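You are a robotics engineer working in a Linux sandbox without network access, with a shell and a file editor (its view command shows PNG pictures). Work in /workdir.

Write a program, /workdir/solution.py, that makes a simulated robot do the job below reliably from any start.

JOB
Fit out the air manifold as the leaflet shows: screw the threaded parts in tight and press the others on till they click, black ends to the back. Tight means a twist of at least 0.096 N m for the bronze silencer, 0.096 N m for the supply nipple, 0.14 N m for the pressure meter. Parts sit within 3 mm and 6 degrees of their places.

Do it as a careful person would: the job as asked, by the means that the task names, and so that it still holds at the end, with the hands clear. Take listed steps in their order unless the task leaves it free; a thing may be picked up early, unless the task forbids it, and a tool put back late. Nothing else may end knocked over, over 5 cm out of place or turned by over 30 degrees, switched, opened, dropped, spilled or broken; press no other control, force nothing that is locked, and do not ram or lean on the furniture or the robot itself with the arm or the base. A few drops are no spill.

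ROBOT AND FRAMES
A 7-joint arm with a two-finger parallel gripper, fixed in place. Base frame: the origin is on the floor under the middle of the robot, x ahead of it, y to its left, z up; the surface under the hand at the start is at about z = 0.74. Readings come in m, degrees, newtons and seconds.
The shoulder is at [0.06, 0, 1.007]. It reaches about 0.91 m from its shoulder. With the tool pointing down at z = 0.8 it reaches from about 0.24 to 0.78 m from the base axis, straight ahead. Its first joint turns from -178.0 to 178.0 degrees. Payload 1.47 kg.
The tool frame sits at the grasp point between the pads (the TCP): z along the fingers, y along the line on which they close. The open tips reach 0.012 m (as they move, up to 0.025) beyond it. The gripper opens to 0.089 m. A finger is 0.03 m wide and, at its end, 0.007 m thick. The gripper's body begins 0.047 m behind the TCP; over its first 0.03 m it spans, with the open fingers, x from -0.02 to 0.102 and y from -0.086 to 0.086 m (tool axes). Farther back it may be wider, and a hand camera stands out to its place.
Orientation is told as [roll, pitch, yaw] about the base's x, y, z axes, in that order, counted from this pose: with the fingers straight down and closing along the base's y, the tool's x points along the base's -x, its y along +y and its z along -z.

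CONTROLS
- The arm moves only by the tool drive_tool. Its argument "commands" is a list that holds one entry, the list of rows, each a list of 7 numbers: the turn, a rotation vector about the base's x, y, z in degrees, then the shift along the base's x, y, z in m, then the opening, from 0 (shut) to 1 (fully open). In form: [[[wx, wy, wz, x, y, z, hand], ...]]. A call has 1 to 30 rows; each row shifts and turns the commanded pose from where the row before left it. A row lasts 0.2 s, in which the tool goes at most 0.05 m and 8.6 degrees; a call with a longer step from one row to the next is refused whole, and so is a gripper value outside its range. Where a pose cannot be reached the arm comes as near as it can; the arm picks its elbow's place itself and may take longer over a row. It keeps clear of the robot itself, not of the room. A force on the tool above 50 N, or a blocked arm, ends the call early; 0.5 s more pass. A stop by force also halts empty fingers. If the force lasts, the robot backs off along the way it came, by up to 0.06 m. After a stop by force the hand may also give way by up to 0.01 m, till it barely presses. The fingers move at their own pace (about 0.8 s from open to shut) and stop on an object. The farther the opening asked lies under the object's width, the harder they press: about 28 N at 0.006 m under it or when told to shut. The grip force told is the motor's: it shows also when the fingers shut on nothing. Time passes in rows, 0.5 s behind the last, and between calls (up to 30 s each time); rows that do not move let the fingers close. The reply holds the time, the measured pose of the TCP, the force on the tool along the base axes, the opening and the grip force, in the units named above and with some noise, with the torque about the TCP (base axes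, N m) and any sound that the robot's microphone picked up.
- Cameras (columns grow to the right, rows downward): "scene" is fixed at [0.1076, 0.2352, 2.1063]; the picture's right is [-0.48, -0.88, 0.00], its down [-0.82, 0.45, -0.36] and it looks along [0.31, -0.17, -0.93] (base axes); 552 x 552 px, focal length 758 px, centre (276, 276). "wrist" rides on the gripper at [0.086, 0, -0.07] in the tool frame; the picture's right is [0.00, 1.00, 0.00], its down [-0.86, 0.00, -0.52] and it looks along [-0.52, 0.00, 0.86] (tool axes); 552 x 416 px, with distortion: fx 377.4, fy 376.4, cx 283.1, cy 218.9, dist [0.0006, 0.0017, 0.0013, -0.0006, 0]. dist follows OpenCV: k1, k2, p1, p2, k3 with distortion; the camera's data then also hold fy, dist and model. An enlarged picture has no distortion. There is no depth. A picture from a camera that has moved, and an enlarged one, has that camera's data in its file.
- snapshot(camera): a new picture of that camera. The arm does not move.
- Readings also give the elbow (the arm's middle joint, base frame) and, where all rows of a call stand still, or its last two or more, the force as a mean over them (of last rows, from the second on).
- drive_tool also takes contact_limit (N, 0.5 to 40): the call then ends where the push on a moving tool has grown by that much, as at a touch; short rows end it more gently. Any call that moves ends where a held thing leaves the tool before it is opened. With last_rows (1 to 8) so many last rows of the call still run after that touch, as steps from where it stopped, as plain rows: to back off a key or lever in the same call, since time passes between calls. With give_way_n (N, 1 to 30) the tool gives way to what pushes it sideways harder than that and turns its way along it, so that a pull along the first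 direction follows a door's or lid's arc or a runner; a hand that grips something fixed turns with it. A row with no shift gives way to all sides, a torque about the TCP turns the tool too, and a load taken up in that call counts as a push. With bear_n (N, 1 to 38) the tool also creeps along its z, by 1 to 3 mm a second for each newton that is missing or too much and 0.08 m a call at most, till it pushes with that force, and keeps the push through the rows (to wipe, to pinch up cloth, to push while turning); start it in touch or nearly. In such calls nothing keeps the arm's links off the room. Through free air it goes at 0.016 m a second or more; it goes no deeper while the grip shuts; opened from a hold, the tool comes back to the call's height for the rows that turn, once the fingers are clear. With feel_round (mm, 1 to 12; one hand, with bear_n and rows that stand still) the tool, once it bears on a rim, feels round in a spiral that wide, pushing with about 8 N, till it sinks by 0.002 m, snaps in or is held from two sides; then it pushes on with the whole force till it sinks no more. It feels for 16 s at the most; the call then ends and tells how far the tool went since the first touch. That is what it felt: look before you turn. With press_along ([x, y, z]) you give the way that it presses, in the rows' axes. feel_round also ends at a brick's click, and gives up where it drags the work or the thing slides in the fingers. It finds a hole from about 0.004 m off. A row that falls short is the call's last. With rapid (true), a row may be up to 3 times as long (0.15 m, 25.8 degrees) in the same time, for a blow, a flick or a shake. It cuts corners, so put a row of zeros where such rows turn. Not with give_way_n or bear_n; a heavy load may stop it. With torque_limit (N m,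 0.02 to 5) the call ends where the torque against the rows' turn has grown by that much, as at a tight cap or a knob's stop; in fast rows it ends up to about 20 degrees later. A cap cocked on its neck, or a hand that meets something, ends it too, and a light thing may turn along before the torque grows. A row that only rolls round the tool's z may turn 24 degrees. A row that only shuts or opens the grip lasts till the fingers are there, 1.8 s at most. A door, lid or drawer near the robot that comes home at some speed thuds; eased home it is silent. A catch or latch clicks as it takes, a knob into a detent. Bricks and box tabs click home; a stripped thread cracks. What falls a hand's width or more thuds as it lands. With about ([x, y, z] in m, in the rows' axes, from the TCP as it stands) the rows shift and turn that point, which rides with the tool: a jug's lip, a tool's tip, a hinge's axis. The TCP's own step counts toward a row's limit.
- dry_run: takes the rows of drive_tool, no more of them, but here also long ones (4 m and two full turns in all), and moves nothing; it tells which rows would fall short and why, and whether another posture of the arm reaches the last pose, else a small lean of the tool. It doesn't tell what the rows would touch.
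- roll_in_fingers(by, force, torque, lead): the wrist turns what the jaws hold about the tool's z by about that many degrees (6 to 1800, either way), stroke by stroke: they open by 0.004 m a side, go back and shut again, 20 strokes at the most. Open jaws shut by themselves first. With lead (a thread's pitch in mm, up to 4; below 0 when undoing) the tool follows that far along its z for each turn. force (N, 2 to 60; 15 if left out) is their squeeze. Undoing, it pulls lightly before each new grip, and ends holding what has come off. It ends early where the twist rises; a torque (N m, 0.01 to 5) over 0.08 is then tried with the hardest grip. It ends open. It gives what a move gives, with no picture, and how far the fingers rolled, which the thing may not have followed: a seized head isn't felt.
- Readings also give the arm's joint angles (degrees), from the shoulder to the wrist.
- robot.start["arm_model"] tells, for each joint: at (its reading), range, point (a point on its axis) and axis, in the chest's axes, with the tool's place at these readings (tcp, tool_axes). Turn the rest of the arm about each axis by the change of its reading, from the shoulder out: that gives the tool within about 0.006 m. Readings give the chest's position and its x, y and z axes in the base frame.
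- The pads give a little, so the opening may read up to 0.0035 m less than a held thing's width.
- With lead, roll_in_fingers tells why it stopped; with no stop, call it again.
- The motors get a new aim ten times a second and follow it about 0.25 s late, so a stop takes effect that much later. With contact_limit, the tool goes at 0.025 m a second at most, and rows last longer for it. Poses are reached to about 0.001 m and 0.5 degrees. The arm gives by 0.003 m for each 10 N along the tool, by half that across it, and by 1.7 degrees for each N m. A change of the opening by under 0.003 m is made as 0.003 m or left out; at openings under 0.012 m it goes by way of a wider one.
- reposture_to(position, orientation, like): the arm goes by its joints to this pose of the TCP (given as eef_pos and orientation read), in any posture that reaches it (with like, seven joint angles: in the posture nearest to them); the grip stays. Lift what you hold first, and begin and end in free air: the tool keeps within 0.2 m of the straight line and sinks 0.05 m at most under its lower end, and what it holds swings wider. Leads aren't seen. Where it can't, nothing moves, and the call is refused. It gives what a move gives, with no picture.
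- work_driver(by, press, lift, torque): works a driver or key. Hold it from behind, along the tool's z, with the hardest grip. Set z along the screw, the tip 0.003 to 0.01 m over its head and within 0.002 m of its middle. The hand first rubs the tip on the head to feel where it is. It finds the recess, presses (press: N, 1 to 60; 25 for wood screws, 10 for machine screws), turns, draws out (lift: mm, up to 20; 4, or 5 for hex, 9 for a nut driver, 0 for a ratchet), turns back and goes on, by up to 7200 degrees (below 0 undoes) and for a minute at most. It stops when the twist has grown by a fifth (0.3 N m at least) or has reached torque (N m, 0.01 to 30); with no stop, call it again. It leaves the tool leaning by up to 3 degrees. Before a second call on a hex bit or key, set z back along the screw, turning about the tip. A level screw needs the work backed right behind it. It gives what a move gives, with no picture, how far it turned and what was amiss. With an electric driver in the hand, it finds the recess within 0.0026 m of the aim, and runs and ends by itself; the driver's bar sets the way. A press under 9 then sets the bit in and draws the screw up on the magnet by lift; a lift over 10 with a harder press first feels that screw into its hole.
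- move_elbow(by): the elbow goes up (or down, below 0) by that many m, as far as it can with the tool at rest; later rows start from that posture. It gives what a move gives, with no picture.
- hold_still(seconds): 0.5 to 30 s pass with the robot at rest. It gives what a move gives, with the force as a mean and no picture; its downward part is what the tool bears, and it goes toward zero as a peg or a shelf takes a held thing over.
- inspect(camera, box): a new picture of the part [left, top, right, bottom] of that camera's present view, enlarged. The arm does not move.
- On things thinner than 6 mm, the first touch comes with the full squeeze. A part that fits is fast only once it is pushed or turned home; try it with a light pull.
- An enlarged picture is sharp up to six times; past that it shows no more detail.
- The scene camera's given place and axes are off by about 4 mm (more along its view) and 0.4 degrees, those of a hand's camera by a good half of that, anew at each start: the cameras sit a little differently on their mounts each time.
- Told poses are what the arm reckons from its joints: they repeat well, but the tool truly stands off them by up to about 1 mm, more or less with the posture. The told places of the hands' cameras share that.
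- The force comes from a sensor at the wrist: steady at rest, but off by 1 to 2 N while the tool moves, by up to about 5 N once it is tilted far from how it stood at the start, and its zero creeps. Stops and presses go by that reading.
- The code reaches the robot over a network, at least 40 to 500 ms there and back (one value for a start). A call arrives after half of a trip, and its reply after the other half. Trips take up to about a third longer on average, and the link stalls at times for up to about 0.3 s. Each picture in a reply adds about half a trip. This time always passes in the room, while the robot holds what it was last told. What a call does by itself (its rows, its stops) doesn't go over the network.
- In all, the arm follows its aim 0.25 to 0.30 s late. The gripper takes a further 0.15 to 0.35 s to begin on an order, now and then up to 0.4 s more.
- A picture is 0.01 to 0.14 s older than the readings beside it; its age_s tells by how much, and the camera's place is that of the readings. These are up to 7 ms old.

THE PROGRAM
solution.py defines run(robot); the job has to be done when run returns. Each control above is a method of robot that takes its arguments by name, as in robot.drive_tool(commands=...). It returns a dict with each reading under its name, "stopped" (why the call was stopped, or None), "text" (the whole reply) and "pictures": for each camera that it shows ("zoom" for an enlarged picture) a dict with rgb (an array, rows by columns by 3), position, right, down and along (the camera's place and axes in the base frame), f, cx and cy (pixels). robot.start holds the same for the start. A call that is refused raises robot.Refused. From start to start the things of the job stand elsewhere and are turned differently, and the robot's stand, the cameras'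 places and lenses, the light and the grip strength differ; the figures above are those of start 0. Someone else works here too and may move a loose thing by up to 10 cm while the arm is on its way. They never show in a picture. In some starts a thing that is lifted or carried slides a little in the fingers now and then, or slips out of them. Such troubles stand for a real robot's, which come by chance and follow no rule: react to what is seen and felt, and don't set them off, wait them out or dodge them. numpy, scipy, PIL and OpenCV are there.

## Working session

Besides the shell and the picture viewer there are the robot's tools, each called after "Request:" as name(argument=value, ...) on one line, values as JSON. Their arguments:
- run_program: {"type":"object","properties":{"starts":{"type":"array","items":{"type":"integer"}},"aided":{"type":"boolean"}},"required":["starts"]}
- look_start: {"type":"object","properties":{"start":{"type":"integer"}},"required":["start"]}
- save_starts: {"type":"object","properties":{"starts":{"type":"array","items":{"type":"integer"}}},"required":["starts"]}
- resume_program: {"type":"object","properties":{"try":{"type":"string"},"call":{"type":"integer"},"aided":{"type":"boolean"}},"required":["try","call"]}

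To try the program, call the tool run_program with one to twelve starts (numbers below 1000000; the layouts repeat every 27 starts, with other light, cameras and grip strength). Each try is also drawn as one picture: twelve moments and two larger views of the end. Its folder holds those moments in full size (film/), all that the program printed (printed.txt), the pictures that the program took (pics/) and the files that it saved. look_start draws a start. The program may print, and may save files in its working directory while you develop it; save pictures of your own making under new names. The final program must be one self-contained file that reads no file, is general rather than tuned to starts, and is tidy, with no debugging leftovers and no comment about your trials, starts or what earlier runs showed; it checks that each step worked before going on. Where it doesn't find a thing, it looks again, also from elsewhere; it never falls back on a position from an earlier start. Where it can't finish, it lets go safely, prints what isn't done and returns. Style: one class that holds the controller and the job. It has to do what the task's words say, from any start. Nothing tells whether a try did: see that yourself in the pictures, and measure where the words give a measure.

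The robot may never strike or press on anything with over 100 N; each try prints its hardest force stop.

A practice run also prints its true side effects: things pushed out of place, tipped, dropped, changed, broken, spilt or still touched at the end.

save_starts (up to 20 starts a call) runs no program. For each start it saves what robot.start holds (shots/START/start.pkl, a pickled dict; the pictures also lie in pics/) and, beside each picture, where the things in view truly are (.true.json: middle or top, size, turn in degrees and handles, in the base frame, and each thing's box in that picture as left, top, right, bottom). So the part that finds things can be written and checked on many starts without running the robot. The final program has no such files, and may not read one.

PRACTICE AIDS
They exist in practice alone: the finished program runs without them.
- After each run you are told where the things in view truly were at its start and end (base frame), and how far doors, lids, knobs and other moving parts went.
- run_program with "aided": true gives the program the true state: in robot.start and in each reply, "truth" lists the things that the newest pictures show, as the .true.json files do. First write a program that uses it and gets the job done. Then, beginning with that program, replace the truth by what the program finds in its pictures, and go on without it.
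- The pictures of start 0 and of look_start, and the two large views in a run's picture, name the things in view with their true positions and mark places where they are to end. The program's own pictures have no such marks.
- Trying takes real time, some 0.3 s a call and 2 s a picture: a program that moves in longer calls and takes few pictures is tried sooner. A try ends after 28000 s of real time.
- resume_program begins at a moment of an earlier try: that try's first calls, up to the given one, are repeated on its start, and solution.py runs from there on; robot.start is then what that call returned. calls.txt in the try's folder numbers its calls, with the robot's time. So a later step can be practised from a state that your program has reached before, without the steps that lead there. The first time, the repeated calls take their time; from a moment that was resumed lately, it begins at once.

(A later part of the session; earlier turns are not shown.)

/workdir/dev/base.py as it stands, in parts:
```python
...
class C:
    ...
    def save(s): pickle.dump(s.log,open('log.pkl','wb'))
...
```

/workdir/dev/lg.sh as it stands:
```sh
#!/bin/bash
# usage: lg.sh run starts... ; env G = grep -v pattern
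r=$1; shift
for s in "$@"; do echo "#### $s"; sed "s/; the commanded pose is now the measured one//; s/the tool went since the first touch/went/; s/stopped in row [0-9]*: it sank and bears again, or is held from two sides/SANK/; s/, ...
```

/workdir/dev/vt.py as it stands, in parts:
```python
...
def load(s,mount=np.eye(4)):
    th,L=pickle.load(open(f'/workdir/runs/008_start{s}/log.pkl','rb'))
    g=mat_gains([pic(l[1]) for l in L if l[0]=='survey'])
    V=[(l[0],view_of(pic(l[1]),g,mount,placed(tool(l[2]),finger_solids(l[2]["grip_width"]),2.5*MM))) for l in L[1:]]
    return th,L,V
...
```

```bash
cd /workdir; G='hover|down|study|missing|grip|site' W=170 bash dev/lg.sh 017 0 | sed -n "/===== ('green/,/===== ('blue/p" | head -50; for s in 0 1 2 5 9 10 18 19 20 21 22 25; do echo "## $s"; grep -E "again|not f|Error|giving" runs/017_start$s/out.txt | sort | uniq -c; done
```

```text
 837.9 ===== ('green',20,21) cpu 39.33
 845.0 plan green lay w 62.0 theta 77.86 lean 12.0 costs 2.1 3.29 early 0.0
 869.1 bench True [0.44,-0.02,-0.42] [0.6,0.1,-0.1]
 879.4 plan green stand w 62.0 theta 65.01 lean 25.0 costs 2.92 1.34 early 0.0
 901.3 bench True [0.06,0.13,-1.98] [0.8,-0.1,-0.1]
 904.2 plan green fit w 62.0 theta 0.0 lean 0.0 costs 0.36 0.14 early 0.0
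green: no free way for the arm; trying again
 923.9 aside stand [0.44,0.28,0.74]
 930.2 bench True [0.79,0.3,-0.12] [1.1,-0.2,0.5]
 933.1 plan green fit w 62.0 theta 0.0 lean 0.0 costs 0.31 0.19 early 0.0
green: no free way for the arm; trying again
 953.0 aside stand [0.44,0.28,0.74]
 959.3 bench True [0.58,-0.22,-0.14] [0.8,-0.3,0.6]
 962.2 plan green fit w 62.0 theta 0.0 lean 0.0 costs 0.02 0.23 early 0.0
green: no free way for the arm; trying again
 977.1 aside stand [0.44,0.28,0.74]
 983.4 bench True [0.39,-0.0,-0.1] [0.5,0.1,0.7]
 986.2 plan green fit w 62.0 theta 0.0 lean 0.0 costs 0.27 0.19 early 0.0
green: no free way for the arm; trying again
 1006.2 gone blank 0.01 -128.83
 1006.2 new blank [536.7,294.05,753.19] 1.06
 1006.2 aside stand [0.4,0.32,0.74]
 1013.2 bench True [0.08,0.24,-0.36] [1.1,0.1,0.0]
 1016.1 plan green fit w 62.0 theta 0.0 lean 0.0 costs 3.03 0.19 early 0.0
green: no free way for the arm; trying again
 1031.2 gone blank 0.0 -109.94
 1031.2 new blank [497.03,329.89,753.29] 1.28
 1031.2 aside stand [0.36,0.36,0.74]
 1038.2 bench True [0.0,0.37,-0.51] [0.4,-0.2,0.7]
 1041.1 plan green fit w 62.0 theta 0.0 lean 0.0 costs 3.29 0.23 early 0.0
green: no free way for the arm; trying again
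 1060.7 aside stand [0.36,0.36,0.74]
 1066.8 bench True [0.11,0.41,-0.15] [0.7,-0.2,0.6]
 1069.7 plan green stand w 24.0 theta 0.0 lean 0.0 costs 1.11 0.17 early 0.0
green: the green is not where it was; trying again
 1079.7 gone green 0.03 -161.08
 1079.7 gone blank 0.0 -124.61
 1079.7 new green [362.27,355.95,741.07] 5.28
 1087.3 plan green stand w 62.0 theta 25.28 lean 25.0 costs 0.97 0.21 early 0.0
 1105.4 bench True [-0.09,0.53,-0.24] [1.4,-0.1,0.9]
 1108.3 plan green fit w 62.0 theta 0.0 lean 0.0 costs 0.16 0.28 early 0.0
green: no free way for the arm; trying again
 1125.0 aside stand [0.4,0.32,0.74]
 1131.5 bench True [0.42,0.04,-0.24] [0.8,-0.2,1.2]
 1134.4 plan green fit w 62.0 theta 0.0 lean 0.0 costs 1.24 0.23 early 0.0
green: no free way for the arm; trying again
 1153.9 new blank [496.04,332.07,753.23] 1.06
 1153.9 aside stand [0.36,0.36,0.74]
 1160.9 bench True [0.46,0.22,-0.02] [1.3,0.2,1.2]
 1164.0 plan green stand w 62.0 theta 25.0 lean 25.0 costs 0.9 0.27 early 0.16
## 0
      1   758.4    >> ['the tool went since the first touch: [-0.0011, -0.0002, -0.0091]', 'heard: snap', 'stopped in row 3: it sank and bears again, or is held from two sides; the commanded pose is now the measured one'] F [2.2, 0.1, 1.5] w 0.03 z 0.8
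      1   835.0    >> ['the tool went since the first touch: [-0.0003, -0.0003, -0.0011]', 'heard: snap', 'stopped in row 3: it sank and bears again, or is held from two sides; the commanded pose is now the measured one'] F [1.4, 0.2, 0.8] w 0.06 z 0.8
      1  1345.4    >> ['the tool went since the first touch: [-0.0001, -0.0002, -0.0075]', 'heard: snap', 'stopped in row 3: it sank and bears again, or is held from two sides; the commanded pose is now the measured one'] F [0.9, -0.5, 1.1] w 0.06 z 0.8
      1  1848.5    >> ['the tool went since the first touch: [-0.0008, -0.0007, -0.0013]', 'heard: snap', 'stopped in row 3: it sank and bears again, or is held from two sides; the commanded pose is now the measured one'] F [2.5, 0.8, 0.1] w 0.02 z 0.8
      1  1937.5    >> ['the tool went since the first touch: [-0.0028, 0.0016, 0.0002]', 'stopped in row 3: it sank and bears again, or is held from two sides; the commanded pose is now the measured one'] F [1.8, -0.6, 1.7] w 0.02 z 0.79
      1  1977.4    >> ['the tool went since the first touch: [-0.0005, -0.0012, -0.0014]', 'heard: snap', 'stopped in row 3: it sank and bears again, or is held from two sides; the commanded pose is now the measured one'] F [0.9, 0.1, 1.3] w 0.02 z 0.81
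      1  2095.0    >> ['the tool went since the first touch: [-0.0007, -0.0005, 0.0001]', 'stopped in row 3: it sank and bears again, or is held from two sides; the commanded pose is now the measured one'] F [1.2, 0.3, 1.9] w 0.02 z 0.81
      1  2104.8    >> ['the tool went since the first touch: [-0.0008, 0.0, -0.0014]', 'heard: snap', 'stopped in row 3: it sank and bears again, or is held from two sides; the commanded pose is now the measured one'] F [2.1, 0.6, 1.3] w 0.02 z 0.81
      1  2183.9    >> ['the tool went since the first touch: [-0.0007, -0.0005, -0.0059]', 'stopped in row 3: it sank and bears again, or is held from two sides; the commanded pose is now the measured one'] F [0.8, 0.1, 1.9] w 0.02 z 0.79
      1  2217.7    >> ['the tool went since the first touch: [-0.0016, 0.0003, 0.0002]', 'stopped in row 3: it sank and bears again, or is held from two sides; the commanded pose is now the measured one'] F [1.0, 0.1, 2.2] w 0.02 z 0.81
      1  2227.5    >> ['the tool went since the first touch: [-0.0007, -0.0004, -0.0015]', 'heard: snap', 'stopped in row 3: it sank and bears again, or is held from two sides; the commanded pose is now the measured one'] F [3.4, 0.3, -0.1] w 0.02 z 0.8
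      9 blank: no free way for the arm; trying again
      8 green: no free way for the arm; trying again
      1 green: the green is not where it was; trying again
      1 not fitted: green, blank
## 1
      1   798.7    >> ['the tool went since the first touch: [-0.0009, -0.0003, -0.0099]', 'heard: snap', 'stopped in row 3: it sank and bears again, or is held from two sides; the commanded pose is now the measured one'] F [2.0, 0.2, 0.9] w 0.03 z 0.8
      1   904.1    >> ['the tool went since the first touch: [-0.0002, 0.0005, -0.0041]', 'stopped in row 3: it sank and bears again, or is held from two sides; the commanded pose is now the measured one'] F [-0.2, -1.1, 0.8] w 0.06 z 0.8
      1   910.7    >> ['the tool went since the first touch: [-0.0006, 0.0001, -0.0024]', 'heard: snap', 'stopped in row 3: it sank and bears again, or is held from two sides; the commanded pose is now the measured one'] F [3.7, 0.3, -2.4] w 0.06 z 0.8
      1  1392.8    >> ['the tool went since the first touch: [-0.0002, 0.0005, -0.0069]', 'heard: snap', 'stopped in row 3: it sank and bears again, or is held from two sides; the commanded pose is now the measured one'] F [0.7, -0.3, 0.5] w 0.06 z 0.8
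      1  1846.0    >> ['the tool went since the first touch: [-0.0005, -0.001, -0.0014]', 'heard: snap', 'stopped in row 3: it sank and bears again, or is held from two sides; the commanded pose is now the measured one'] F [0.4, -0.1, 0.8] w 0.02 z 0.8
      1  1966.2    >> ['the tool went since the first touch: [-0.0013, -0.0004, 0.0002]', 'stopped in row 3: it sank and bears again, or is held from two sides; the commanded pose is now the measured one'] F [0.1, 0.4, 1.2] w 0.02 z 0.81
      1  1975.8    >> ['the tool went since the first touch: [-0.0003, -0.0005, -0.0015]', 'heard: snap', 'stopped in row 3: it sank and bears again, or is held from two sides; the commanded pose is now the measured one'] F [1.1, -0.4, -0.5] w 0.02 z 0.8
      1  2088.7    >> ['the tool went since the first touch: [-0.0008, -0.0004, -0.0041]', 'heard: snap', 'stopped in row 3: it sank and bears again, or is held from two sides; the commanded pose is now the measured one'] F [-0.3, -0.3, 0.2] w 0.02 z 0.8
      1  2197.1    >> ['the tool went since the first touch: [-0.0007, 0.0007, 0.0002]', 'stopped in row 3: it sank and bears again, or is held from two sides; the commanded pose is now the measured one'] F [-0.2, -0.1, 1.1] w 0.02 z 0.81
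      1  2206.8    >> ['the tool went since the first touch: [-0.0007, -0.0008, -0.0015]', 'heard: snap', 'stopped in row 3: it sank and bears again, or is held from two sides; the commanded pose is now the measured one'] F [0.4, -0.5, 0.8] w 0.02 z 0.8
      5 blank: no free way for the arm; trying again
      1 blue: no free way for the arm; trying again
      6 green: no free way for the arm; trying again
      1 not fitted: green, blank
## 2
      1   506.7    >> ['the tool went since the first touch: [-0.0011, 0.0, -0.0039]', 'stopped in row 3: it sank and bears again, or is held from two sides; the commanded pose is now the measured one'] F [-0.2, -0.7, 0.5] w 0.02 z 0.81
      1   736.4    >> ['the tool went since the first touch: [0.0, 0.0005, -0.0039]', 'stopped in row 3: it sank and bears again, or is held from two sides; the commanded pose is now the measured one'] F [0.7, -0.5, 1.2] w 0.02 z 0.81
      1   858.8    >> ['the tool went since the first touch: [-0.0004, 0.0001, -0.0093]', 'heard: snap', 'stopped in row 3: it sank and bears again, or is held from two sides; the commanded pose is now the measured one'] F [0.8, -0.8, -0.3] w 0.03 z 0.8
      1   934.5    >> ['the tool went since the first touch: [-0.0005, 0.0002, -0.0011]', 'heard: snap', 'stopped in row 3: it sank and bears again, or is held from two sides; the commanded pose is now the measured one'] F [-1.0, -0.3, 2.4] w 0.06 z 0.8
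      1  1404.8    >> ['the tool went since the first touch: [-0.0005, 0.0005, -0.0025]', 'heard: snap', 'stopped in row 3: it sank and bears again, or is held from two sides; the commanded pose is now the measured one'] F [2.4, -1.2, -3.0] w 0.06 z 0.8
      1  1877.7    >> ['the tool went since the first touch: [-0.0007, 0.0, -0.0073]', 'stopped in row 3: it sank and bears again, or is held from two sides; the commanded pose is now the measured one'] F [-0.5, -0.3, 1.8] w 0.02 z 0.81
      1  1887.6    >> ['the tool went since the first touch: [-0.0012, -0.0007, -0.0019]', 'heard: snap', 'stopped in row 3: it sank and bears again, or is held from two sides; the commanded pose is now the measured one'] F [0.2, -0.2, 1.1] w 0.02 z 0.8
      1  1990.2    >> ['the tool went since the first touch: [-0.0008, 0.0001, -0.0074]', 'stopped in row 3: it sank and bears again, or is held from two sides; the commanded pose is now the measured one'] F [-0.3, -0.6, 2.1] w 0.02 z 0.81
      1  2000.1    >> ['the tool went since the first touch: [-0.001, -0.0006, -0.0016]', 'heard: snap', 'stopped in row 3: it sank and bears again, or is held from two sides; the commanded pose is now the measured one'] F [0.7, -0.8, 0.9] w 0.02 z 0.8
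      1  2078.6    >> ['the tool went since the first touch: [-0.0013, 0.0002, 0.0002]', 'stopped in row 3: it sank and bears again, or is held from two sides; the commanded pose is now the measured one'] F [-0.2, -0.1, 1.7] w 0.02 z 0.81
      1  2088.9    >> ['the tool went since the first touch: [-0.0006, 0.0001, -0.0016]', 'heard: snap', 'stopped in row 3: it sank and bears again, or is held from two sides; the commanded pose is now the measured one'] F [0.7, -0.2, 0.3] w 0.02 z 0.8
      1  2210.0    >> ['the tool went since the first touch: [-0.0009, 0.0004, 0.0003]', 'stopped in row 3: it sank and bears again, or is held from two sides; the commanded pose is now the measured one'] F [0.1, -0.2, 1.7] w 0.02 z 0.81
      1  2220.1    >> ['the tool went since the first touch: [-0.0008, -0.0001, -0.0015]', 'heard: snap', 'stopped in row 3: it sank and bears again, or is held from two sides; the commanded pose is now the measured one'] F [0.9, -0.3, 0.4] w 0.02 z 0.8
      7 blank: no free way for the arm; trying again
      4 green: no free way for the arm; trying again
      1 not fitted: green, blank
## 5
      1    87.0    >> ['the tool went since the first touch: [-0.0005, 0.0, -0.0039]', 'stopped in row 3: it sank and bears again, or is held from two sides; the commanded pose is now the measured one'] F [0.3, 0.2, 0.3] w 0.04 z 0.82
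      1   736.5    >> ['the tool went since the first touch: [-0.0002, -0.0007, -0.0097]', 'heard: snap', 'stopped in row 3: it sank and bears again, or is held from two sides; the commanded pose is now the measured one'] F [1.9, 1.0, -3.0] w 0.03 z 0.8
      1   821.6    >> ['the tool went since the first touch: [-0.0003, 0.0, -0.0075]', 'heard: snap', 'stopped in row 3: it sank and bears again, or is held from two sides; the commanded pose is now the measured one'] F [1.7, 0.1, -1.5] w 0.06 z 0.8
      1  1067.1    >> ['the tool went since the first touch: [-0.0007, -0.0002, -0.0014]', 'heard: snap', 'stopped in row 3: it sank and bears again, or is held from two sides; the commanded pose is now the measured one'] F [2.4, 1.4, -2.8] w 0.06 z 0.81
      1  1525.7    >> ['the tool went since the first touch: [-0.0002, -0.0001, -0.0014]', 'heard: snap', 'stopped in row 3: it sank and bears again, or is held from two sides; the commanded pose is now the measured one'] F [1.1, -0.6, -1.2] w 0.06 z 0.8
      1  1616.5    >> ['the tool went since the first touch: [-0.0002, -0.0005, -0.0054]', 'stopped in row 3: it sank and bears again, or is held from two sides; the commanded pose is now the measured one'] F [-0.1, 0.1, -0.3] w 0.02 z 0.79
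      1  1656.1    >> ['the tool went since the first touch: [-0.0011, 0.0002, 0.0001]', 'stopped in row 3: it sank and bears again, or is held from two sides; the commanded pose is now the measured one'] F [-0.1, 0.1, -0.1] w 0.02 z 0.81
      1  1665.8    >> ['the tool went since the first touch: [-0.0004, -0.0011, -0.0016]', 'heard: snap', 'stopped in row 3: it sank and bears again, or is held from two sides; the commanded pose is now the measured one'] F [0.7, 1.1, -1.3] w 0.02 z 0.8
      1  1793.1    >> ['the tool went since the first touch: [-0.0006, -0.0008, -0.0021]', 'heard: snap', 'stopped in row 3: it sank and bears again, or is held from two sides; the commanded pose is now the measured one'] F [1.2, 0.9, -2.2] w 0.02 z 0.8
      1  1947.8    >> ['the tool went since the first touch: [-0.0007, -0.0005, -0.0073]', 'stopped in row 3: it sank and bears again, or is held from two sides; the commanded pose is now the measured one'] F [-0.4, 0.2, 0.6] w 0.02 z 0.81
      1  1957.5    >> ['the tool went since the first touch: [-0.0008, -0.001, -0.0015]', 'heard: snap', 'stopped in row 3: it sank and bears again, or is held from two sides; the commanded pose is now the measured one'] F [-0.5, 1.3, 0.1] w 0.02 z 0.8
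      1  2077.7    >> ['the tool went since the first touch: [-0.001, 0.0002, -0.0073]', 'stopped in row 3: it sank and bears again, or is held from two sides; the commanded pose is now the measured one'] F [-0.8, 0.5, -0.3] w 0.02 z 0.81
      1  2087.9    >> ['the tool went since the first touch: [-0.0007, -0.0007, -0.0013]', 'heard: snap', 'stopped in row 3: it sank and bears again, or is held from two sides; the commanded pose is now the measured one'] F [0.1, 0.9, -1.3] w 0.02 z 0.8
      3 blue: no free way for the arm; trying again
      1 blue: the blue is not where it was; trying again
      2 blue: the blue slipped out of the fingers; trying again
      1 fitting: the fitting slipped out of the fingers; trying again
< truncated lines 118-173 >
...0.03 z 0.8
      1  1258.7    >> ['the tool went since the first touch: [-0.0006, -0.0003, -0.0073]', 'heard: snap', 'stopped in row 3: it sank and bears again, or is held from two sides; the commanded pose is now the measured one'] F [1.1, 0.0, -0.6] w 0.06 z 0.8
      1  1751.8    >> ['the tool went since the first touch: [-0.0005, -0.0002, -0.0075]', 'heard: snap', 'stopped in row 3: it sank and bears again, or is held from two sides; the commanded pose is now the measured one'] F [-0.1, 0.0, 0.5] w 0.06 z 0.8
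      1  2282.1    >> ['the tool went since the first touch: [-0.0005, -0.0004, -0.0074]', 'stopped in row 3: it sank and bears again, or is held from two sides; the commanded pose is now the measured one'] F [0.2, -0.4, 2.1] w 0.02 z 0.81
      1  2290.9    >> ['the tool went since the first touch: [-0.0004, -0.0011, -0.0015]', 'heard: snap', 'stopped in row 3: it sank and bears again, or is held from two sides; the commanded pose is now the measured one'] F [1.1, 0.5, 0.0] w 0.02 z 0.8
      1  2353.5    >> ['the tool went since the first touch: [-0.0016, 0.0005, -0.0046]', 'stopped in row 3: it sank and bears again, or is held from two sides; the commanded pose is now the measured one'] F [0.7, 0.2, 1.5] w 0.02 z 0.79
      1  2394.2    >> ['the tool went since the first touch: [-0.0011, -0.0003, 0.0002]', 'stopped in row 3: it sank and bears again, or is held from two sides; the commanded pose is now the measured one'] F [0.6, -0.5, 1.7] w 0.02 z 0.81
      1  2403.9    >> ['the tool went since the first touch: [0.0, -0.0011, -0.0016]', 'heard: snap', 'stopped in row 3: it sank and bears again, or is held from two sides; the commanded pose is now the measured one'] F [0.8, 0.3, 0.8] w 0.02 z 0.8
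      1  2525.4    >> ['the tool went since the first touch: [-0.0004, -0.0005, -0.0076]', 'stopped in row 3: it sank and bears again, or is held from two sides; the commanded pose is now the measured one'] F [0.2, 0.0, 1.1] w 0.02 z 0.81
      1  2535.0    >> ['the tool went since the first touch: [-0.0002, -0.0012, -0.0014]', 'heard: snap', 'stopped in row 3: it sank and bears again, or is held from two sides; the commanded pose is now the measured one'] F [-0.1, 0.0, 0.8] w 0.02 z 0.81
      1  2675.0    >> ['the tool went since the first touch: [-0.0009, -0.0005, -0.0078]', 'stopped in row 3: it sank and bears again, or is held from two sides; the commanded pose is now the measured one'] F [0.2, -0.2, 1.9] w 0.02 z 0.81
      1  2684.7    >> ['the tool went since the first touch: [-0.0006, -0.001, -0.0013]', 'heard: snap', 'stopped in row 3: it sank and bears again, or is held from two sides; the commanded pose is now the measured one'] F [0.4, -0.1, 1.5] w 0.02 z 0.8
      8 blank: no free way for the arm; trying again
      1 blue: something lies in the way; trying again
      1 fitting: the fitting slipped out of the fingers; trying again
      5 green: no free way for the arm; trying again
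      2 green: the green slipped out of the fingers; trying again
      1 meter: the meter is not where it was; trying again
      1 nipple: the nipple does not find its hole; trying again
      1 not fitted: green, blank
      1 silencer: the silencer slipped out of the fingers; trying again
## 20
      1    80.5    >> ['the tool went since the first touch: [0.0024, 0.0026, -0.0178]', 'stopped in row 3: it sank and bears again, or is held from two sides; the commanded pose is now the measured one'] F [0.8, 0.8, 0.9] w 0.04 z 0.8
      1   681.7    >> ['the tool went since the first touch: [-0.0002, -0.0002, -0.0039]', 'stopped in row 3: it sank and bears again, or is held from two sides; the commanded pose is now the measured one'] F [0.1, -0.3, 1.0] w 0.02 z 0.81
      1  1613.1    >> ['the tool went since the first touch: [-0.0001, -0.0002, -0.0047]', 'heard: snap', 'stopped in row 3: it sank and bears again, or is held from two sides; the commanded pose is now the measured one'] F [-2.2, -0.8, 1.3] w 0.03 z 0.8
      1  1699.0    >> ['the tool went since the first touch: [-0.0006, 0.0004, -0.001]', 'heard: snap', 'stopped in row 3: it sank and bears again, or is held from two sides; the commanded pose is now the measured one'] F [6.9, -0.1, -2.7] w 0.06 z 0.81
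      1  2275.3    >> ['the tool went since the first touch: [-0.0006, 0.0004, -0.001]', 'heard: snap', 'stopped in row 3: it sank and bears again, or is held from two sides; the commanded pose is now the measured one'] F [0.3, -0.8, -0.8] w 0.06 z 0.8
      1  2761.8    >> ['the tool went since the first touch: [-0.0008, 0.0006, 0.0001]', 'stopped in row 3: it sank and bears again, or is held from two sides; the commanded pose is now the measured one'] F [0.6, -1.2, 0.0] w 0.02 z 0.79
      1  3254.6    >> ['the tool went since the first touch: [-0.0012, 0.0, 0.0002]', 'stopped in row 3: it sank and bears again, or is held from two sides; the commanded pose is now the measured one'] F [0.3, -0.9, -0.7] w 0.02 z 0.81
      1  3264.5    >> ['the tool went since the first touch: [-0.0005, -0.0001, -0.0012]', 'heard: snap', 'stopped in row 3: it sank and bears again, or is held from two sides; the commanded pose is now the measured one'] F [1.6, -0.6, -1.0] w 0.02 z 0.8
     10 blank: no free way for the arm; trying again
     46 fitting: no way to take the fitting; trying again
      1 fitting: the hand met something on its way down; trying again
     13 green: no free way for the arm; trying again
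      1 green: the arm was stopped on its way; trying again
      1 meter: the meter does not sit in the fingers as it seemed to; trying again
      2 meter: the meter is not where it was; trying again
      1 nipple: no free way for the arm; trying again
      9 nipple: no way to take the nipple; trying again
      3 nipple: the nipple is not where it was; trying again
      1 not fitted: nipple, green, blank, fitting, fitting, fitting
      1 silencer: the fingers missed the silencer; trying again
     10 silencer: the silencer is not where it was; trying again
## 21
      1  1227.2    >> ['the tool went since the first touch: [-0.0017, -0.0002, -0.0018]', 'heard: snap', 'stopped in row 3: it sank and bears again, or is held from two sides; the commanded pose is now the measured one'] F [-0.1, -0.3, -0.1] w 0.03 z 0.81
      1  1344.5    >> ['the tool went since the first touch: [-0.001, -0.0002, 0.0001]', 'stopped in row 3: it sank and bears again, or is held from two sides; the commanded pose is now the measured one'] F [-0.2, 0.1, 0.4] w 0.06 z 0.8
      1  1354.1    >> ['the tool went since the first touch: [0.0004, -0.0001, -0.001]', 'heard: snap', 'stopped in row 3: it sank and bears again, or is held from two sides; the commanded pose is now the measured one'] F [-1.5, -0.4, 1.2] w 0.06 z 0.8
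      1  1851.8    >> ['the tool went since the first touch: [-0.0004, 0.0001, -0.0009]', 'heard: snap', 'stopped in row 3: it sank and bears again, or is held from two sides; the commanded pose is now the measured one'] F [-0.3, -0.9, 0.4] w 0.06 z 0.8
      1  2341.3    >> ['the tool went since the first touch: [-0.0006, -0.0011, -0.0016]', 'heard: snap', 'stopped in row 3: it sank and bears again, or is held from two sides; the commanded pose is now the measured one'] F [1.7, -0.7, 0.5] w 0.02 z 0.8
      1  2457.6    >> ['the tool went since the first touch: [-0.0008, -0.0011, -0.0014]', 'heard: snap', 'stopped in row 3: it sank and bears again, or is held from two sides; the commanded pose is now the measured one'] F [1.7, 0.2, -0.5] w 0.02 z 0.8
      1  2541.8    >> ['the tool went since the first touch: [-0.0014, 0.0014, -0.0001]', 'stopped in row 3: it sank and bears again, or is held from two sides; the commanded pose is now the measured one'] F [1.5, -1.4, 0.5] w 0.02 z 0.79
      1  2576.8    >> ['the tool went since the first touch: [-0.0013, 0.0012, -0.0005]', 'stopped in row 3: it sank and bears again, or is held from two sides; the commanded pose is now the measured one'] F [0.8, -0.8, 0.6] w 0.02 z 0.81
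      1  2600.4    >> ['the tool went since the first touch: [-0.0012, -0.0005, -0.0024]', 'heard: snap', 'stopped in row 3: it sank and bears again, or is held from two sides; the commanded pose is now the measured one'] F [0.8, -0.7, 0.4] w 0.02 z 0.8
      1  2693.9    >> ['the tool went since the first touch: [-0.0008, 0.0002, -0.0016]', 'heard: snap', 'stopped in row 3: it sank and bears again, or is held from two sides; the commanded pose is now the measured one'] F [0.6, -1.5, 0.8] w 0.02 z 0.8
     10 blank: no free way for the arm; trying again
      1 blue: the blue slipped out of the fingers; trying again
      7 green: no free way for the arm; trying again
      2 green: the green slipped out of the fingers; trying again
      4 nipple: no way to take the nipple; trying again
      1 nipple: the nipple is not where it was; trying again
      1 nipple: the nipple slipped out of the fingers; trying again
      1 not fitted: green, blank
      1 red: the red slipped out of the fingers; trying again
      1 silencer: the silencer slipped out of the fingers; trying again
## 22
      1   731.6    >> ['the tool went since the first touch: [-0.0004, 0.0001, -0.0005]', 'stopped in row 3: it sank and bears again, or is held from two sides; the commanded pose is now the measured one'] F [0.0, -0.2, 0.5] w 0.02 z 0.81
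      1   861.0    >> ['the tool went since the first touch: [-0.0009, -0.0001, -0.0079]', 'stopped in row 3: it sank and bears again, or is held from two sides; the commanded pose is now the measured one'] F [0.1, 0.1, 1.6] w 0.03 z 0.8
      1   868.3    >> ['the tool went since the first touch: [-0.0004, 0.0002, -0.0013]', 'heard: snap', 'stopped in row 3: it sank and bears again, or is held from two sides; the commanded pose is now the measured one'] F [0.5, 0.0, 0.9] w 0.03 z 0.8
      1  1081.0    >> ['the tool went since the first touch: [-0.0003, -0.0003, -0.001]', 'heard: snap', 'stopped in row 3: it sank and bears again, or is held from two sides; the commanded pose is now the measured one'] F [0.4, 0.7, 0.4] w 0.06 z 0.8
      1  1593.8    >> ['the tool went since the first touch: [-0.0001, -0.001, -0.0008]', 'heard: snap', 'stopped in row 3: it sank and bears again, or is held from two sides; the commanded pose is now the measured one'] F [1.9, -0.2, -0.9] w 0.06 z 0.8
      1  2115.9    >> ['the tool went since the first touch: [-0.0004, -0.0003, -0.0073]', 'stopped in row 3: it sank and bears again, or is held from two sides; the commanded pose is now the measured one'] F [-0.5, 0.7, 1.9] w 0.02 z 0.81
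      1  2125.6    >> ['the tool went since the first touch: [-0.0007, -0.0009, -0.0017]', 'heard: snap', 'stopped in row 3: it sank and bears again, or is held from two sides; the commanded pose is now the measured one'] F [1.4, 1.3, -0.5] w 0.02 z 0.8
      1  2209.4    >> ['the tool went since the first touch: [-0.0003, -0.0003, -0.0073]', 'stopped in row 3: it sank and bears again, or is held from two sides; the commanded pose is now the measured one'] F [-0.1, 1.6, 1.6] w 0.02 z 0.81
      1  2219.7    >> ['the tool went since the first touch: [-0.0009, 0.0002, -0.0014]', 'heard: snap', 'stopped in row 3: it sank and bears again, or is held from two sides; the commanded pose is now the measured one'] F [0.4, 1.9, 1.0] w 0.02 z 0.8
      1  2338.4    >> ['the tool went since the first touch: [-0.001, 0.0002, 0.0002]', 'stopped in row 3: it sank and bears again, or is held from two sides; the commanded pose is now the measured one'] F [0.5, 1.4, 1.6] w 0.02 z 0.81
      1  2348.4    >> ['the tool went since the first touch: [-0.0008, 0.0002, -0.0015]', 'heard: snap', 'stopped in row 3: it sank and bears again, or is held from two sides; the commanded pose is now the measured one'] F [0.4, 1.0, 0.5] w 0.02 z 0.81
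      1  2463.5    >> ['the tool went since the first touch: [-0.0014, 0.0002, 0.0002]', 'stopped in row 3: it sank and bears again, or is held from two sides; the commanded pose is now the measured one'] F [0.1, 1.5, 1.4] w 0.02 z 0.81
      1  2473.4    >> ['the tool went since the first touch: [-0.0006, -0.0004, -0.0015]', 'heard: snap', 'stopped in row 3: it sank and bears again, or is held from two sides; the commanded pose is now the measured one'] F [0.0, 1.5, 1.6] w 0.02 z 0.81
     11 blank: no free way for the arm; trying again
      7 green: no free way for the arm; trying again
      1 green: the green is not where it was; trying again
      2 green: the green slipped out of the fingers; trying again
      1 not fitted: green, blank
      1 red: the hand met something on its way down; trying again
      1 red: the red slipped out of the fingers; trying again
      1 silencer: the silencer is not where it was; trying again
## 25
      1   915.5    >> ['the tool went since the first touch: [-0.001, 0.0002, -0.0093]', 'heard: snap', 'stopped in row 3: it sank and bears again, or is held from two sides; the commanded pose is now the measured one'] F [0.3, 0.1, 0.9] w 0.03 z 0.8
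      1  1054.1    >> ['the tool went since the first touch: [-0.0005, -0.0005, -0.0024]', 'heard: snap', 'stopped in row 3: it sank and bears again, or is held from two sides; the commanded pose is now the measured one'] F [2.6, -0.4, -4.3] w 0.06 z 0.8
      1  1649.4    >> ['the tool went since the first touch: [-0.0003, 0.0006, -0.0065]', 'heard: snap', 'stopped in row 3: it sank and bears again, or is held from two sides; the commanded pose is now the measured one'] F [1.0, -0.6, -0.6] w 0.06 z 0.8
      1  2245.7    >> ['the tool went since the first touch: [-0.0005, -0.0007, -0.0017]', 'heard: snap', 'stopped in row 3: it sank and bears again, or is held from two sides; the commanded pose is now the measured one'] F [0.8, 0.0, -0.5] w 0.02 z 0.8
      1  2392.6    >> ['the tool went since the first touch: [-0.001, -0.0007, -0.0015]', 'heard: snap', 'stopped in row 3: it sank and bears again, or is held from two sides; the commanded pose is now the measured one'] F [0.2, -0.1, -0.5] w 0.02 z 0.8
      1  2539.1    >> ['the tool went since the first touch: [-0.0004, -0.0009, 0.0001]', 'stopped in row 3: it sank and bears again, or is held from two sides; the commanded pose is now the measured one'] F [-0.5, -0.4, 0.5] w 0.02 z 0.81
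      1  2549.2    >> ['the tool went since the first touch: [-0.0009, -0.0002, -0.0014]', 'heard: snap', 'stopped in row 3: it sank and bears again, or is held from two sides; the commanded pose is now the measured one'] F [0.8, 0.3, 0.8] w 0.02 z 0.8
      1  2693.7    >> ['the tool went since the first touch: [-0.0009, -0.0009, -0.0013]', 'heard: snap', 'stopped in row 3: it sank and bears again, or is held from two sides; the commanded pose is now the measured one'] F [0.3, 0.0, -0.3] w 0.02 z 0.8
      9 blank: no free way for the arm; trying again
      5 green: no free way for the arm; trying again
      1 not fitted: green, blank
```

```bash
cd /workdir; cat > dev/sm.py <<'E'
import sys,glob,re,collections,os
run=sys.argv[1]; skip=sys.argv[2] if len(sys.argv)>2 else '^$'
for d in sorted(glob.glob(f'/workdir/runs/{run}_start*'),key=lambda d:int(d.split('start')[-1])):
    f=d+'/out.txt' if os.path.exists(d+'/out.txt') else d+'/printed.txt'
    t=0; ev=[]; c=collections.Counter()
    for l in open(f):
        m=re.match(r'\s*(\d+\.\d) ',l)
        if m: t=int(float(m.group(1)))
        for k in ('REFUSED','AGAIN','SETTLED','POSTURE','ROUGH','HEMMED','FAST','crown','thud','felt','plan '):
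            if k in l: c[k.strip()]+=1
        if 'force on the tool' in l and 'as much as' not in l: ev.append((t,'FORCESTOP'))
        if not m and not re.search(skip,l): ev.append((t,l.strip().replace('; trying again','').replace('the ','')[:90]))
    out=[]
    for t,e in ev:
        if out and out[-1][1]==e: out[-1][2]+=1
        else: out.append([t,e,1])
    print('##',d.split('start')[-1],dict(c),'|','; '.join(f'{t} {e}'+(f' x{n}' if n>1 else '') for t,e,n in out))
E
python3 dev/sm.py 017 'no free way'
sed -i 's/s\/stopped in row \[0-9\]\*: it sank and bears again, or is held from two sides\/SANK\//s\/stopped in row [0-9]*: it sank and bears again, or is held from two sides\/SANK\//' dev/lg.sh
```

```text
## 0 {'plan': 60, 'REFUSED': 2, 'SETTLED': 4, 'HEMMED': 1, 'felt': 5} | 1075 green: green is not where it was; 2230 not fitted: green, blank
## 1 {'plan': 60, 'SETTLED': 2, 'felt': 5, 'REFUSED': 3, 'HEMMED': 1} | 2209 not fitted: green, blank
## 2 {'HEMMED': 1, 'plan': 61, 'SETTLED': 3, 'REFUSED': 3, 'felt': 6, 'POSTURE': 2, 'ROUGH': 1} | 2222 not fitted: green, blank
## 5 {'plan': 48, 'felt': 5, 'REFUSED': 5, 'HEMMED': 1, 'SETTLED': 2, 'POSTURE': 3, 'thud': 1} | 887 green: green slipped out of fingers x2; 1087 blue: blue is not where it was; 1192 blue: blue slipped out of fingers x2; 1862 fitting: fitting slipped out of fingers; 2091 not fitted: blue
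## 9 {'HEMMED': 2, 'plan': 62, 'felt': 3, 'REFUSED': 3, 'SETTLED': 1, 'ROUGH': 1} | 2186 not fitted: green, blank
## 10 {'plan': 59, 'ROUGH': 1, 'HEMMED': 1, 'felt': 3, 'REFUSED': 3, 'SETTLED': 1} | 1508 blank: blank is not where it was; 2328 not fitted: green, blank
## 18 {'plan': 52, 'SETTLED': 3, 'felt': 6, 'HEMMED': 1, 'REFUSED': 3, 'POSTURE': 4, 'thud': 2, 'ROUGH': 3} | 805 red: red slipped out of fingers; 825 red: red is not where it was; 1094 green: green slipped out of fingers x3; 1596 blank: blank is not where it was x2; 1691 blank: hand met something on its way down; 1718 blank: blank is not where it was x3; 2061 no blank was found; 2326 fitting: fitting slipped out of fingers; 2509 not fitted: green, blank
## 19 {'plan': 65, 'REFUSED': 7, 'SETTLED': 5, 'AGAIN': 8, 'felt': 7} | 59 meter: meter is not where it was; 399 silencer: silencer slipped out of fingers; 887 nipple: nipple does not find its hole; 1437 green: green slipped out of fingers x2; 1694 blue: something lies in way; 2205 fitting: fitting slipped out of fingers; 2687 not fitted: green, blank
## 20 {'plan': 74, 'felt': 7, 'REFUSED': 10, 'AGAIN': 3, 'SETTLED': 1, 'ROUGH': 2, 'POSTURE': 7, 'HEMMED': 1} | 89 meter: meter is not where it was x2; 285 meter: meter does not sit in fingers as it seemed to; 548 silencer: silencer is not where it was x7; 887 silencer: fingers missed silencer; 905 silencer: silencer is not where it was x3; 1231 nipple: nipple is not where it was x2; 1416 FORCESTOP x2; 1441 nipple: nipple is not where it was; 1451 nipple: no way to take nipple x9; 1737 green: arm was stopped on its way; 2773 fitting: no way to take fitting; 2789 fitting: hand met something on its way down; 2797 fitting: no way to take fitting x45; 3267 not fitted: nipple, green, blank, fitting, fitting, fitting
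## 21 {'plan': 63, 'REFUSED': 5, 'ROUGH': 1, 'SETTLED': 2, 'felt': 3, 'POSTURE': 3, 'AGAIN': 1} | 399 silencer: silencer slipped out of fingers; 663 nipple: nipple slipped out of fingers; 889 nipple: nipple is not where it was; 900 nipple: no way to take nipple x4; 1256 red: red slipped out of fingers; 1447 green: green slipped out of fingers x2; 1779 blue: blue slipped out of fingers; 2697 not fitted: green, blank
## 22 {'plan': 64, 'REFUSED': 5, 'HEMMED': 1, 'felt': 6, 'POSTURE': 3, 'SETTLED': 2} | 430 silencer: silencer is not where it was; 939 red: red slipped out of fingers; 956 red: hand met something on its way down; 1140 green: green slipped out of fingers x2; 1379 green: green is not where it was; 2476 not fitted: green, blank
## 25 {'HEMMED': 2, 'plan': 60, 'REFUSED': 3, 'SETTLED': 1, 'POSTURE': 1, 'felt': 1} | 2697 not fitted: green, blank
```

```bash
cd /workdir; cat > dev/lt.sh <<'E'
#!/bin/bash
# usage: lt.sh run start t0 t1 ; env G = grep -v pattern
awk -v a=$3 -v b=$4 '{ if ($1+0>0) t=$1+0; if (t>=a && t<=b) print }' /workdir/runs/$1_start$2/out.txt | sed "s/; the commanded pose is now the measured one//; s/the tool went since the first touch/went/; s/stopped in row [0-9]*: it sank and bears again, or is held from two sides/SANK/; s/, /,/g; s/  */ /g; s/stopped: the twist at the wrist rose to the torque asked for/TIGHT/; s/; trying again//" | grep -v -E "${G:-^$}" | cut -c1-${W:-170}
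E
chmod +x dev/lt.sh; G='down|site' dev/lt.sh 017 20 0 330
```

```text
 22.7 first 0.81 0.84
 40.4 fixtures 0.9 0.86 0.64 [667.52,-0.1,777.81] [667.36,-322.48,759.65] mount [-1.38,-2.32,-0.08]
 40.4 missing ['fitting']
 40.4 ===== ('meter',-30,122) cpu 8.23
 49.9 study meter shares 0.82 0.83 tilt 0.19 at [743.9,-260.5,760.46] low -0.47
 49.9 plan meter stand w 40.0 theta 12.19 lean 12.0 costs 0.13 0.28 early 0.0
 55.2 hover share 0.87 shift [0.18,0.15,0.21] [0.07,-0.04,-0.11]
 60.4 grip 40.1 [-0.2,0.3,0.3]
 65.5 held shares 0.7 0.7 shift [-0.37,-0.08,-0.25] turn [0.28,-1.19,0.1]
 68.2 beside True 21.22
 69.3 refit [-16.11,0.29,18.2] [0.13,0.24,-0.03]
 74.2 entry True [-0.29,-0.07,8.04] early 0.0 [0.0,0.2,0.4]
 80.5 >> ['went: [0.0024,0.0026,-0.0178]','SANK'] F [0.8,0.8,0.9] w 0.04 z 0.8
 80.5 felt [2.51,2.53,-9.76] [0.8,0.8,0.9]
 83.5 plan meter fit w 40.0 theta 0.11 lean 0.08 costs 0.14 0.17 early 0.0
 89.0 hover share 0.01 shift [1.11,-4.12,-0.03] [-0.01,0.02,0.0]
meter: the meter is not where it was
 93.2 gone meter 0.02 -89.25
 93.2 new meter [775.7,-245.2,771.17] 5.25
 93.2 missing ['fitting']
 100.0 study meter shares 0.77 0.78 tilt 179.9 at [775.68,-245.32,760.4] low -0.55
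 100.0 plan meter lay w 40.0 theta 127.09 lean 53.0 costs 1.43 1.85 early 0.14
 107.9 hover share 0.0 shift [0.0,0.0,0.0] [0.0,0.0,0.0]
meter: the meter is not where it was
 112.7 gone meter 0.0 -79.1
 112.7 new meter [854.87,-265.07,770.87] 3.67
 112.7 missing ['fitting']
 123.2 study meter shares 0.8 0.8 tilt 179.83 at [854.91,-264.88,760.48] low -0.48
 123.2 plan meter lay w 40.0 theta 120.88 lean 59.0 costs 2.01 1.69 early 0.0
 133.3 hover share 0.96 shift [0.03,0.17,0.23] [0.05,-0.03,-0.36]
 138.5 grip 39.6 [0.3,-0.4,0.0]
 151.6 bench True [0.25,0.2,-3.25] [0.3,-0.4,0.2]
 162.4 study meter shares 0.67 0.68 tilt 89.77 at [440.64,-280.09,761.25] low -0.48
 162.4 plan meter stand w 40.0 theta 54.77 lean 35.0 costs 1.02 0.9 early 0.0
 170.1 hover share 0.9 shift [-0.03,-0.26,0.19] [-0.0,0.02,-0.2]
 175.3 grip 39.6 [0.1,0.2,0.4]
 178.2 REFUSED [-42.0,-0.5,-1.4,144.3,67.8,27.5,72.1] [-31.2,34.29,-1.28,101.54,83.62,44.44,-122.4] [0.67,-0.25,0.85] [0.07,54.9,-154.87] True
 193.4 held shares 0.76 0.99 shift [3.98,0.67,2.95] turn [0.24,4.01,0.25]
 196.0 beside True 20.42
 197.1 refit [-14.73,0.31,14.55] [0.01,0.16,-0.0]
 201.9 entry True [0.03,-0.39,8.6] early 0.0 [0.4,0.0,0.7]
 219.2 >> ['went: [0.0022,0.0013,0.0001]'] F [-0.4,-0.3,3.1] w 0.04 z 0.82
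 219.2 felt [2.33,1.01,8.6] [-0.4,-0.3,3.1]
 219.2 AGAIN 6.0 0.0
 222.6 held shares 0.03 0.36 shift [-3.94,-0.56,-4.13] turn [0.03,-3.9,-0.03]
 226.3 beside True -1.19
 227.4 refit [1.02,-0.04,-0.64] [-0.1,0.25,-0.03]
 232.2 entry True [0.77,0.2,9.14] early 0.0 [0.1,-0.1,1.1]
 249.5 >> ['went: [-0.0029,-0.0009,-0.0001]'] F [0.4,-0.9,3.9] w 0.04 z 0.82
 249.5 felt [-2.63,-1.1,9.04] [0.4,-0.9,3.9]
 249.5 AGAIN 6.0 0.0
 253.2 held shares 0.39 0.4 shift [-0.17,0.19,-0.19] turn [-0.17,0.07,-0.06]
 256.8 beside True 0.16
 261.1 entry True [0.08,-0.18,8.72] early 0.0 [0.0,-0.3,1.0]
 278.4 >> ['went: [-0.0029,0.0002,-0.0001]'] F [-0.1,-0.5,3.0] w 0.04 z 0.82
 278.4 felt [-2.42,0.22,8.72] [-0.1,-0.5,3.0]
 278.4 AGAIN 6.0 0.0
 281.9 held shares 0.39 0.38 shift [-0.18,-0.26,-0.19] turn [-0.24,0.02,0.1]
 285.9 beside False -6.46
meter: the meter does not sit in the fingers as it seemed to
 291.7 missing ['fitting']
 291.7 aside stand [0.69,-0.29,0.76]
 294.9 held shares 0.39 0.31 shift [0.33,0.28,0.36] turn [-0.03,0.17,0.1]
 299.0 beside False -7.04
 301.8 aside lay [0.44,-0.36,0.74]
 301.8 REFUSED [-42.6,49.0,3.6,75.6,61.1,62.6,-115.0] [-50.52,9.5,-3.9,133.62,63.81,34.13,66.71] [0.4,-0.36,0.84] [-0.57,-35.3,5.45] True
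 320.9 bench True [0.5,-0.44,-2.92] [0.3,-0.7,0.4]
```

```bash
cd /workdir; ls runs/017_start20/pics | head -24 | tr '\n' ' '; cat dev/mont.py; python3 - <<'E'
from PIL import Image
import glob
fs=sorted(glob.glob('/workdir/runs/017_start20/pics/*wrist.png'))
print(len(fs))
im=Image.new('RGB',(1104,416))
for k,f in enumerate(fs[9:11]): im.paste(Image.open(f),(552*k,0))
im.save('/workdir/tmp/a.png')
E
```

```text
000_scene.json 000_scene.png 000_wrist.json 000_wrist.png 005_wrist.json 005_wrist.png 008_wrist.json 008_wrist.png 012_wrist.json 012_wrist.png 015_wrist.json 015_wrist.png 019_wrist.json 019_wrist.png 022_wrist.json 022_wrist.png 026_wrist.json 026_wrist.png 030_wrist.json 030_wrist.png 033_wrist.json 033_wrist.png 037_wrist.json 037_wrist.png import cv2,numpy as np
def mont(ims,path,cols=4,size=(400,400),labels=None):
    out=[]
    for i,im in enumerate(ims):
        s=min(size[0]/im.shape[1],size[1]/im.shape[0]); a=cv2.resize(im,None,fx=s,fy=s,interpolation=cv2.INTER_AREA if s<1 else cv2.INTER_CUBIC)
        t=np.zeros((size[1],size[0],3),np.uint8); t[:a.shape[0],:a.shape[1]]=a[:size[1],:size[0],::-1]
        cv2.putText(t,str(labels[i] if labels else i),(3,15),0,0.5,(0,255,255),1); out.append(t)
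    out+=[out[0]*0]*(-len(out)%cols)
    cv2.imwrite(path,np.vstack([np.hstack(out[i:i+cols]) for i in range(0,len(out),cols)]))
def pic(r): return list(r['pictures'].values())[0]
124
```

View /workdir/tmp/a.png

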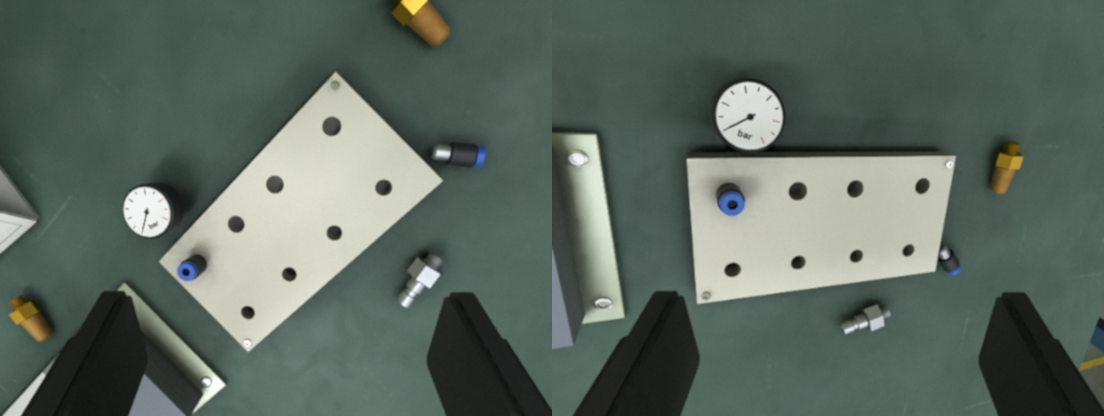

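```bash
cd /workdir; ls shots | tr '\n' ' '; python3 - <<'E'
import json,glob
nom={'solenoid':.752,'blanking':.749,'fitting':.748,'stopper':.748,'silencer':.749,'nipple':.7495,'meter':.759,'cap':.752}
for d in sorted(glob.glob('shots/*'),key=lambda d:int(d.split('/')[-1])):
    f=glob.glob(d+'/pics/*scene.true.json')
    if not f: continue
    t=json.load(open(f[0])); t=t if isinstance(t,list) else t.get('things',t)
    out=[]
    for x in t:
        for k,z in nom.items():
            if k in x['name'] and abs(x['middle'][2]-z)>.0012: out.append((x['name'],x['middle']))
    print(d.split('/')[-1],len(t),out,end=' | ')
E
```

```text
0 1 10 11 12 13 14 15 16 17 18 19 2 20 21 22 23 24 25 26 3 4 5 6 7 8 9 Traceback (most recent call last):
  File "<stdin>", line 10, in <module>
KeyError: 'middle'
```

```bash
cd /workdir; G='down|site|missing|grip' dev/lt.sh 017 20 540 640; echo; G='down|site|grip' dev/lt.sh 017 20 1225 1460 | cut -c1-150 | head -50
```

```text
 540.2 plan silencer fit w 22.0 theta 0.03 lean 0.13 costs 1.77 0.2 early 0.0
 548.3 hover share 0.0 shift [4.0,0.0,0.0] [0.0,0.0,0.0]
silencer: the silencer is not where it was
 553.2 gone silencer 0.0 -36.69
 564.4 new silencer [669.64,-271.15,795.03] 1.11
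 574.5 study silencer shares 0.97 0.97 tilt 96.97 at [768.47,-86.93,750.09] low -0.99
 574.5 plan silencer lay w 22.0 theta 84.97 lean 12.0 costs 0.82 4.02 early 0.0
 582.1 hover share 0.96 shift [-0.51,-0.14,-0.03] [-0.01,-0.08,0.03]
 599.5 bench True [0.17,-0.49,-0.93] [0.4,-0.7,-0.2]
 608.4 study silencer shares 0.92 0.91 tilt 97.16 at [440.61,-479.85,750.17] low -0.94
 608.4 plan silencer stand w 16.0 theta 38.16 lean 59.0 costs 4.52 4.03 early 0.0
 617.9 hover share 0.98 shift [0.49,0.29,0.05] [-0.0,-0.01,0.09]
 632.9 held shares 0.77 0.81 shift [-1.46,0.96,-1.42] turn [-1.33,0.88,1.0]
 636.5 beside True 0.69

 1231.8 hover share 0.18 shift [0.2,3.82,0.0] [-0.01,-0.01,-1.63]
nipple: the nipple is not where it was
 1236.7 gone nipple 0.22 -18.72
 1236.7 missing ['nipple']
 1240.1 gone fitting 0.15 -26.24
 1240.1 new nipple [641.69,-261.22,768.85] 2.12
 1240.1 missing ['fitting']
 1252.0 study nipple shares 0.7 0.7 tilt 91.15 at [629.0,-260.96,769.0] low -0.17
 1252.0 plan nipple lay w 22.0 theta 91.15 lean 0.0 costs 0.31 5.41 early 0.0
 1257.9 hover share 0.65 shift [-0.07,0.24,-0.1] [-0.02,0.13,0.23]
 1272.1 bench True [0.7,-0.35,-0.59] [0.1,-0.2,0.4]
 1282.9 study nipple shares 0.43 0.43 tilt 89.88 at [440.95,-439.23,750.72] low -0.66
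 1282.9 plan nipple stand w 22.0 theta 30.88 lean 59.0 costs 5.61 2.34 early 5.96
 1292.0 hover share 0.67 shift [0.44,0.19,-0.03] [0.02,-0.02,-1.66]
 1307.0 held shares 0.7 0.78 shift [-1.11,-1.08,-2.25] turn [-0.06,3.71,0.25]
 1309.8 beside True 21.93
 1310.9 refit [-19.41,-0.62,37.17] [0.12,0.21,-0.14]
 1316.6 entry False [0.22,-0.01,-1.23] early 0.0 [0.7,-1.0,-0.3]
 1319.4 plan nipple fit w 22.0 theta 0.02 lean 0.13 costs 1.88 0.21 early 0.0
 1326.2 hover share 0.32 shift [1.53,4.88,0.02] [0.02,-0.06,-4.31]
nipple: the nipple is not where it was
 1331.3 gone nipple 0.24 -16.01
 1331.3 missing ['nipple','fitting']
 1334.7 new nipple [629.13,-426.56,794.44] 1.42
 1334.7 missing ['fitting']
 1347.3 study nipple shares 0.23 0.24 tilt 179.04 at [629.32,-427.08,781.53] low -0.05
 1350.5 missing ['nipple','fitting']
 1353.4 missing ['nipple','fitting']
 1361.3 missing ['nipple','fitting']
 1369.1 missing ['nipple','fitting']
 1379.2 missing ['nipple','fitting']
 1384.6 missing ['nipple','fitting']
 1391.8 new nipple [657.96,113.87,812.55] 0.96
 1391.8 missing ['fitting']
 1401.6 study nipple shares 0.4 0.89 tilt 69.27 at [635.84,118.72,781.88] low -9.56
 1401.6 plan nipple lay ROUGH w 43.57 theta 69.27 lean 0.0 costs 3.37 1.44 early 0.0
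 1408.7 hover share 1.0 shift [2.74,-2.61,-0.01] [0.02,-0.04,0.43]
 1416.0 >> ['stopped in row 5: the force on the tool passed its limit at 55 N (the readings are from after the stop)'] F [2.7,-0.7,-3.3] w 0.04 z 0.8
nipple: no free way for the arm
 1418.3 >> ['stopped in row 4: the force on the tool passed its limit at 57 N (the readings are from after the stop)'] F [4.4,-0.1,-4.1] w 0.04 z 0.8
 1430.4 study nipple shares 0.37 0.56 tilt 70.87 at [635.09,118.68,783.64] low 28.48
 1430.4 plan nipple lay ROUGH w 42.05 theta 103.5 lean 64.0 costs 3.1 2.1 early 0.0
 1441.4 hover share 0.38 shift [-1.58,4.79,0.01] [0.0,0.01,-1.42]
nipple: the nipple is not where it was
 1445.7 missing ['fitting']
 1451.4 study nipple shares 0.39 0.49 tilt 86.35 at [626.37,98.96,751.66] low -0.6
nipple: no way to take the nipple
```

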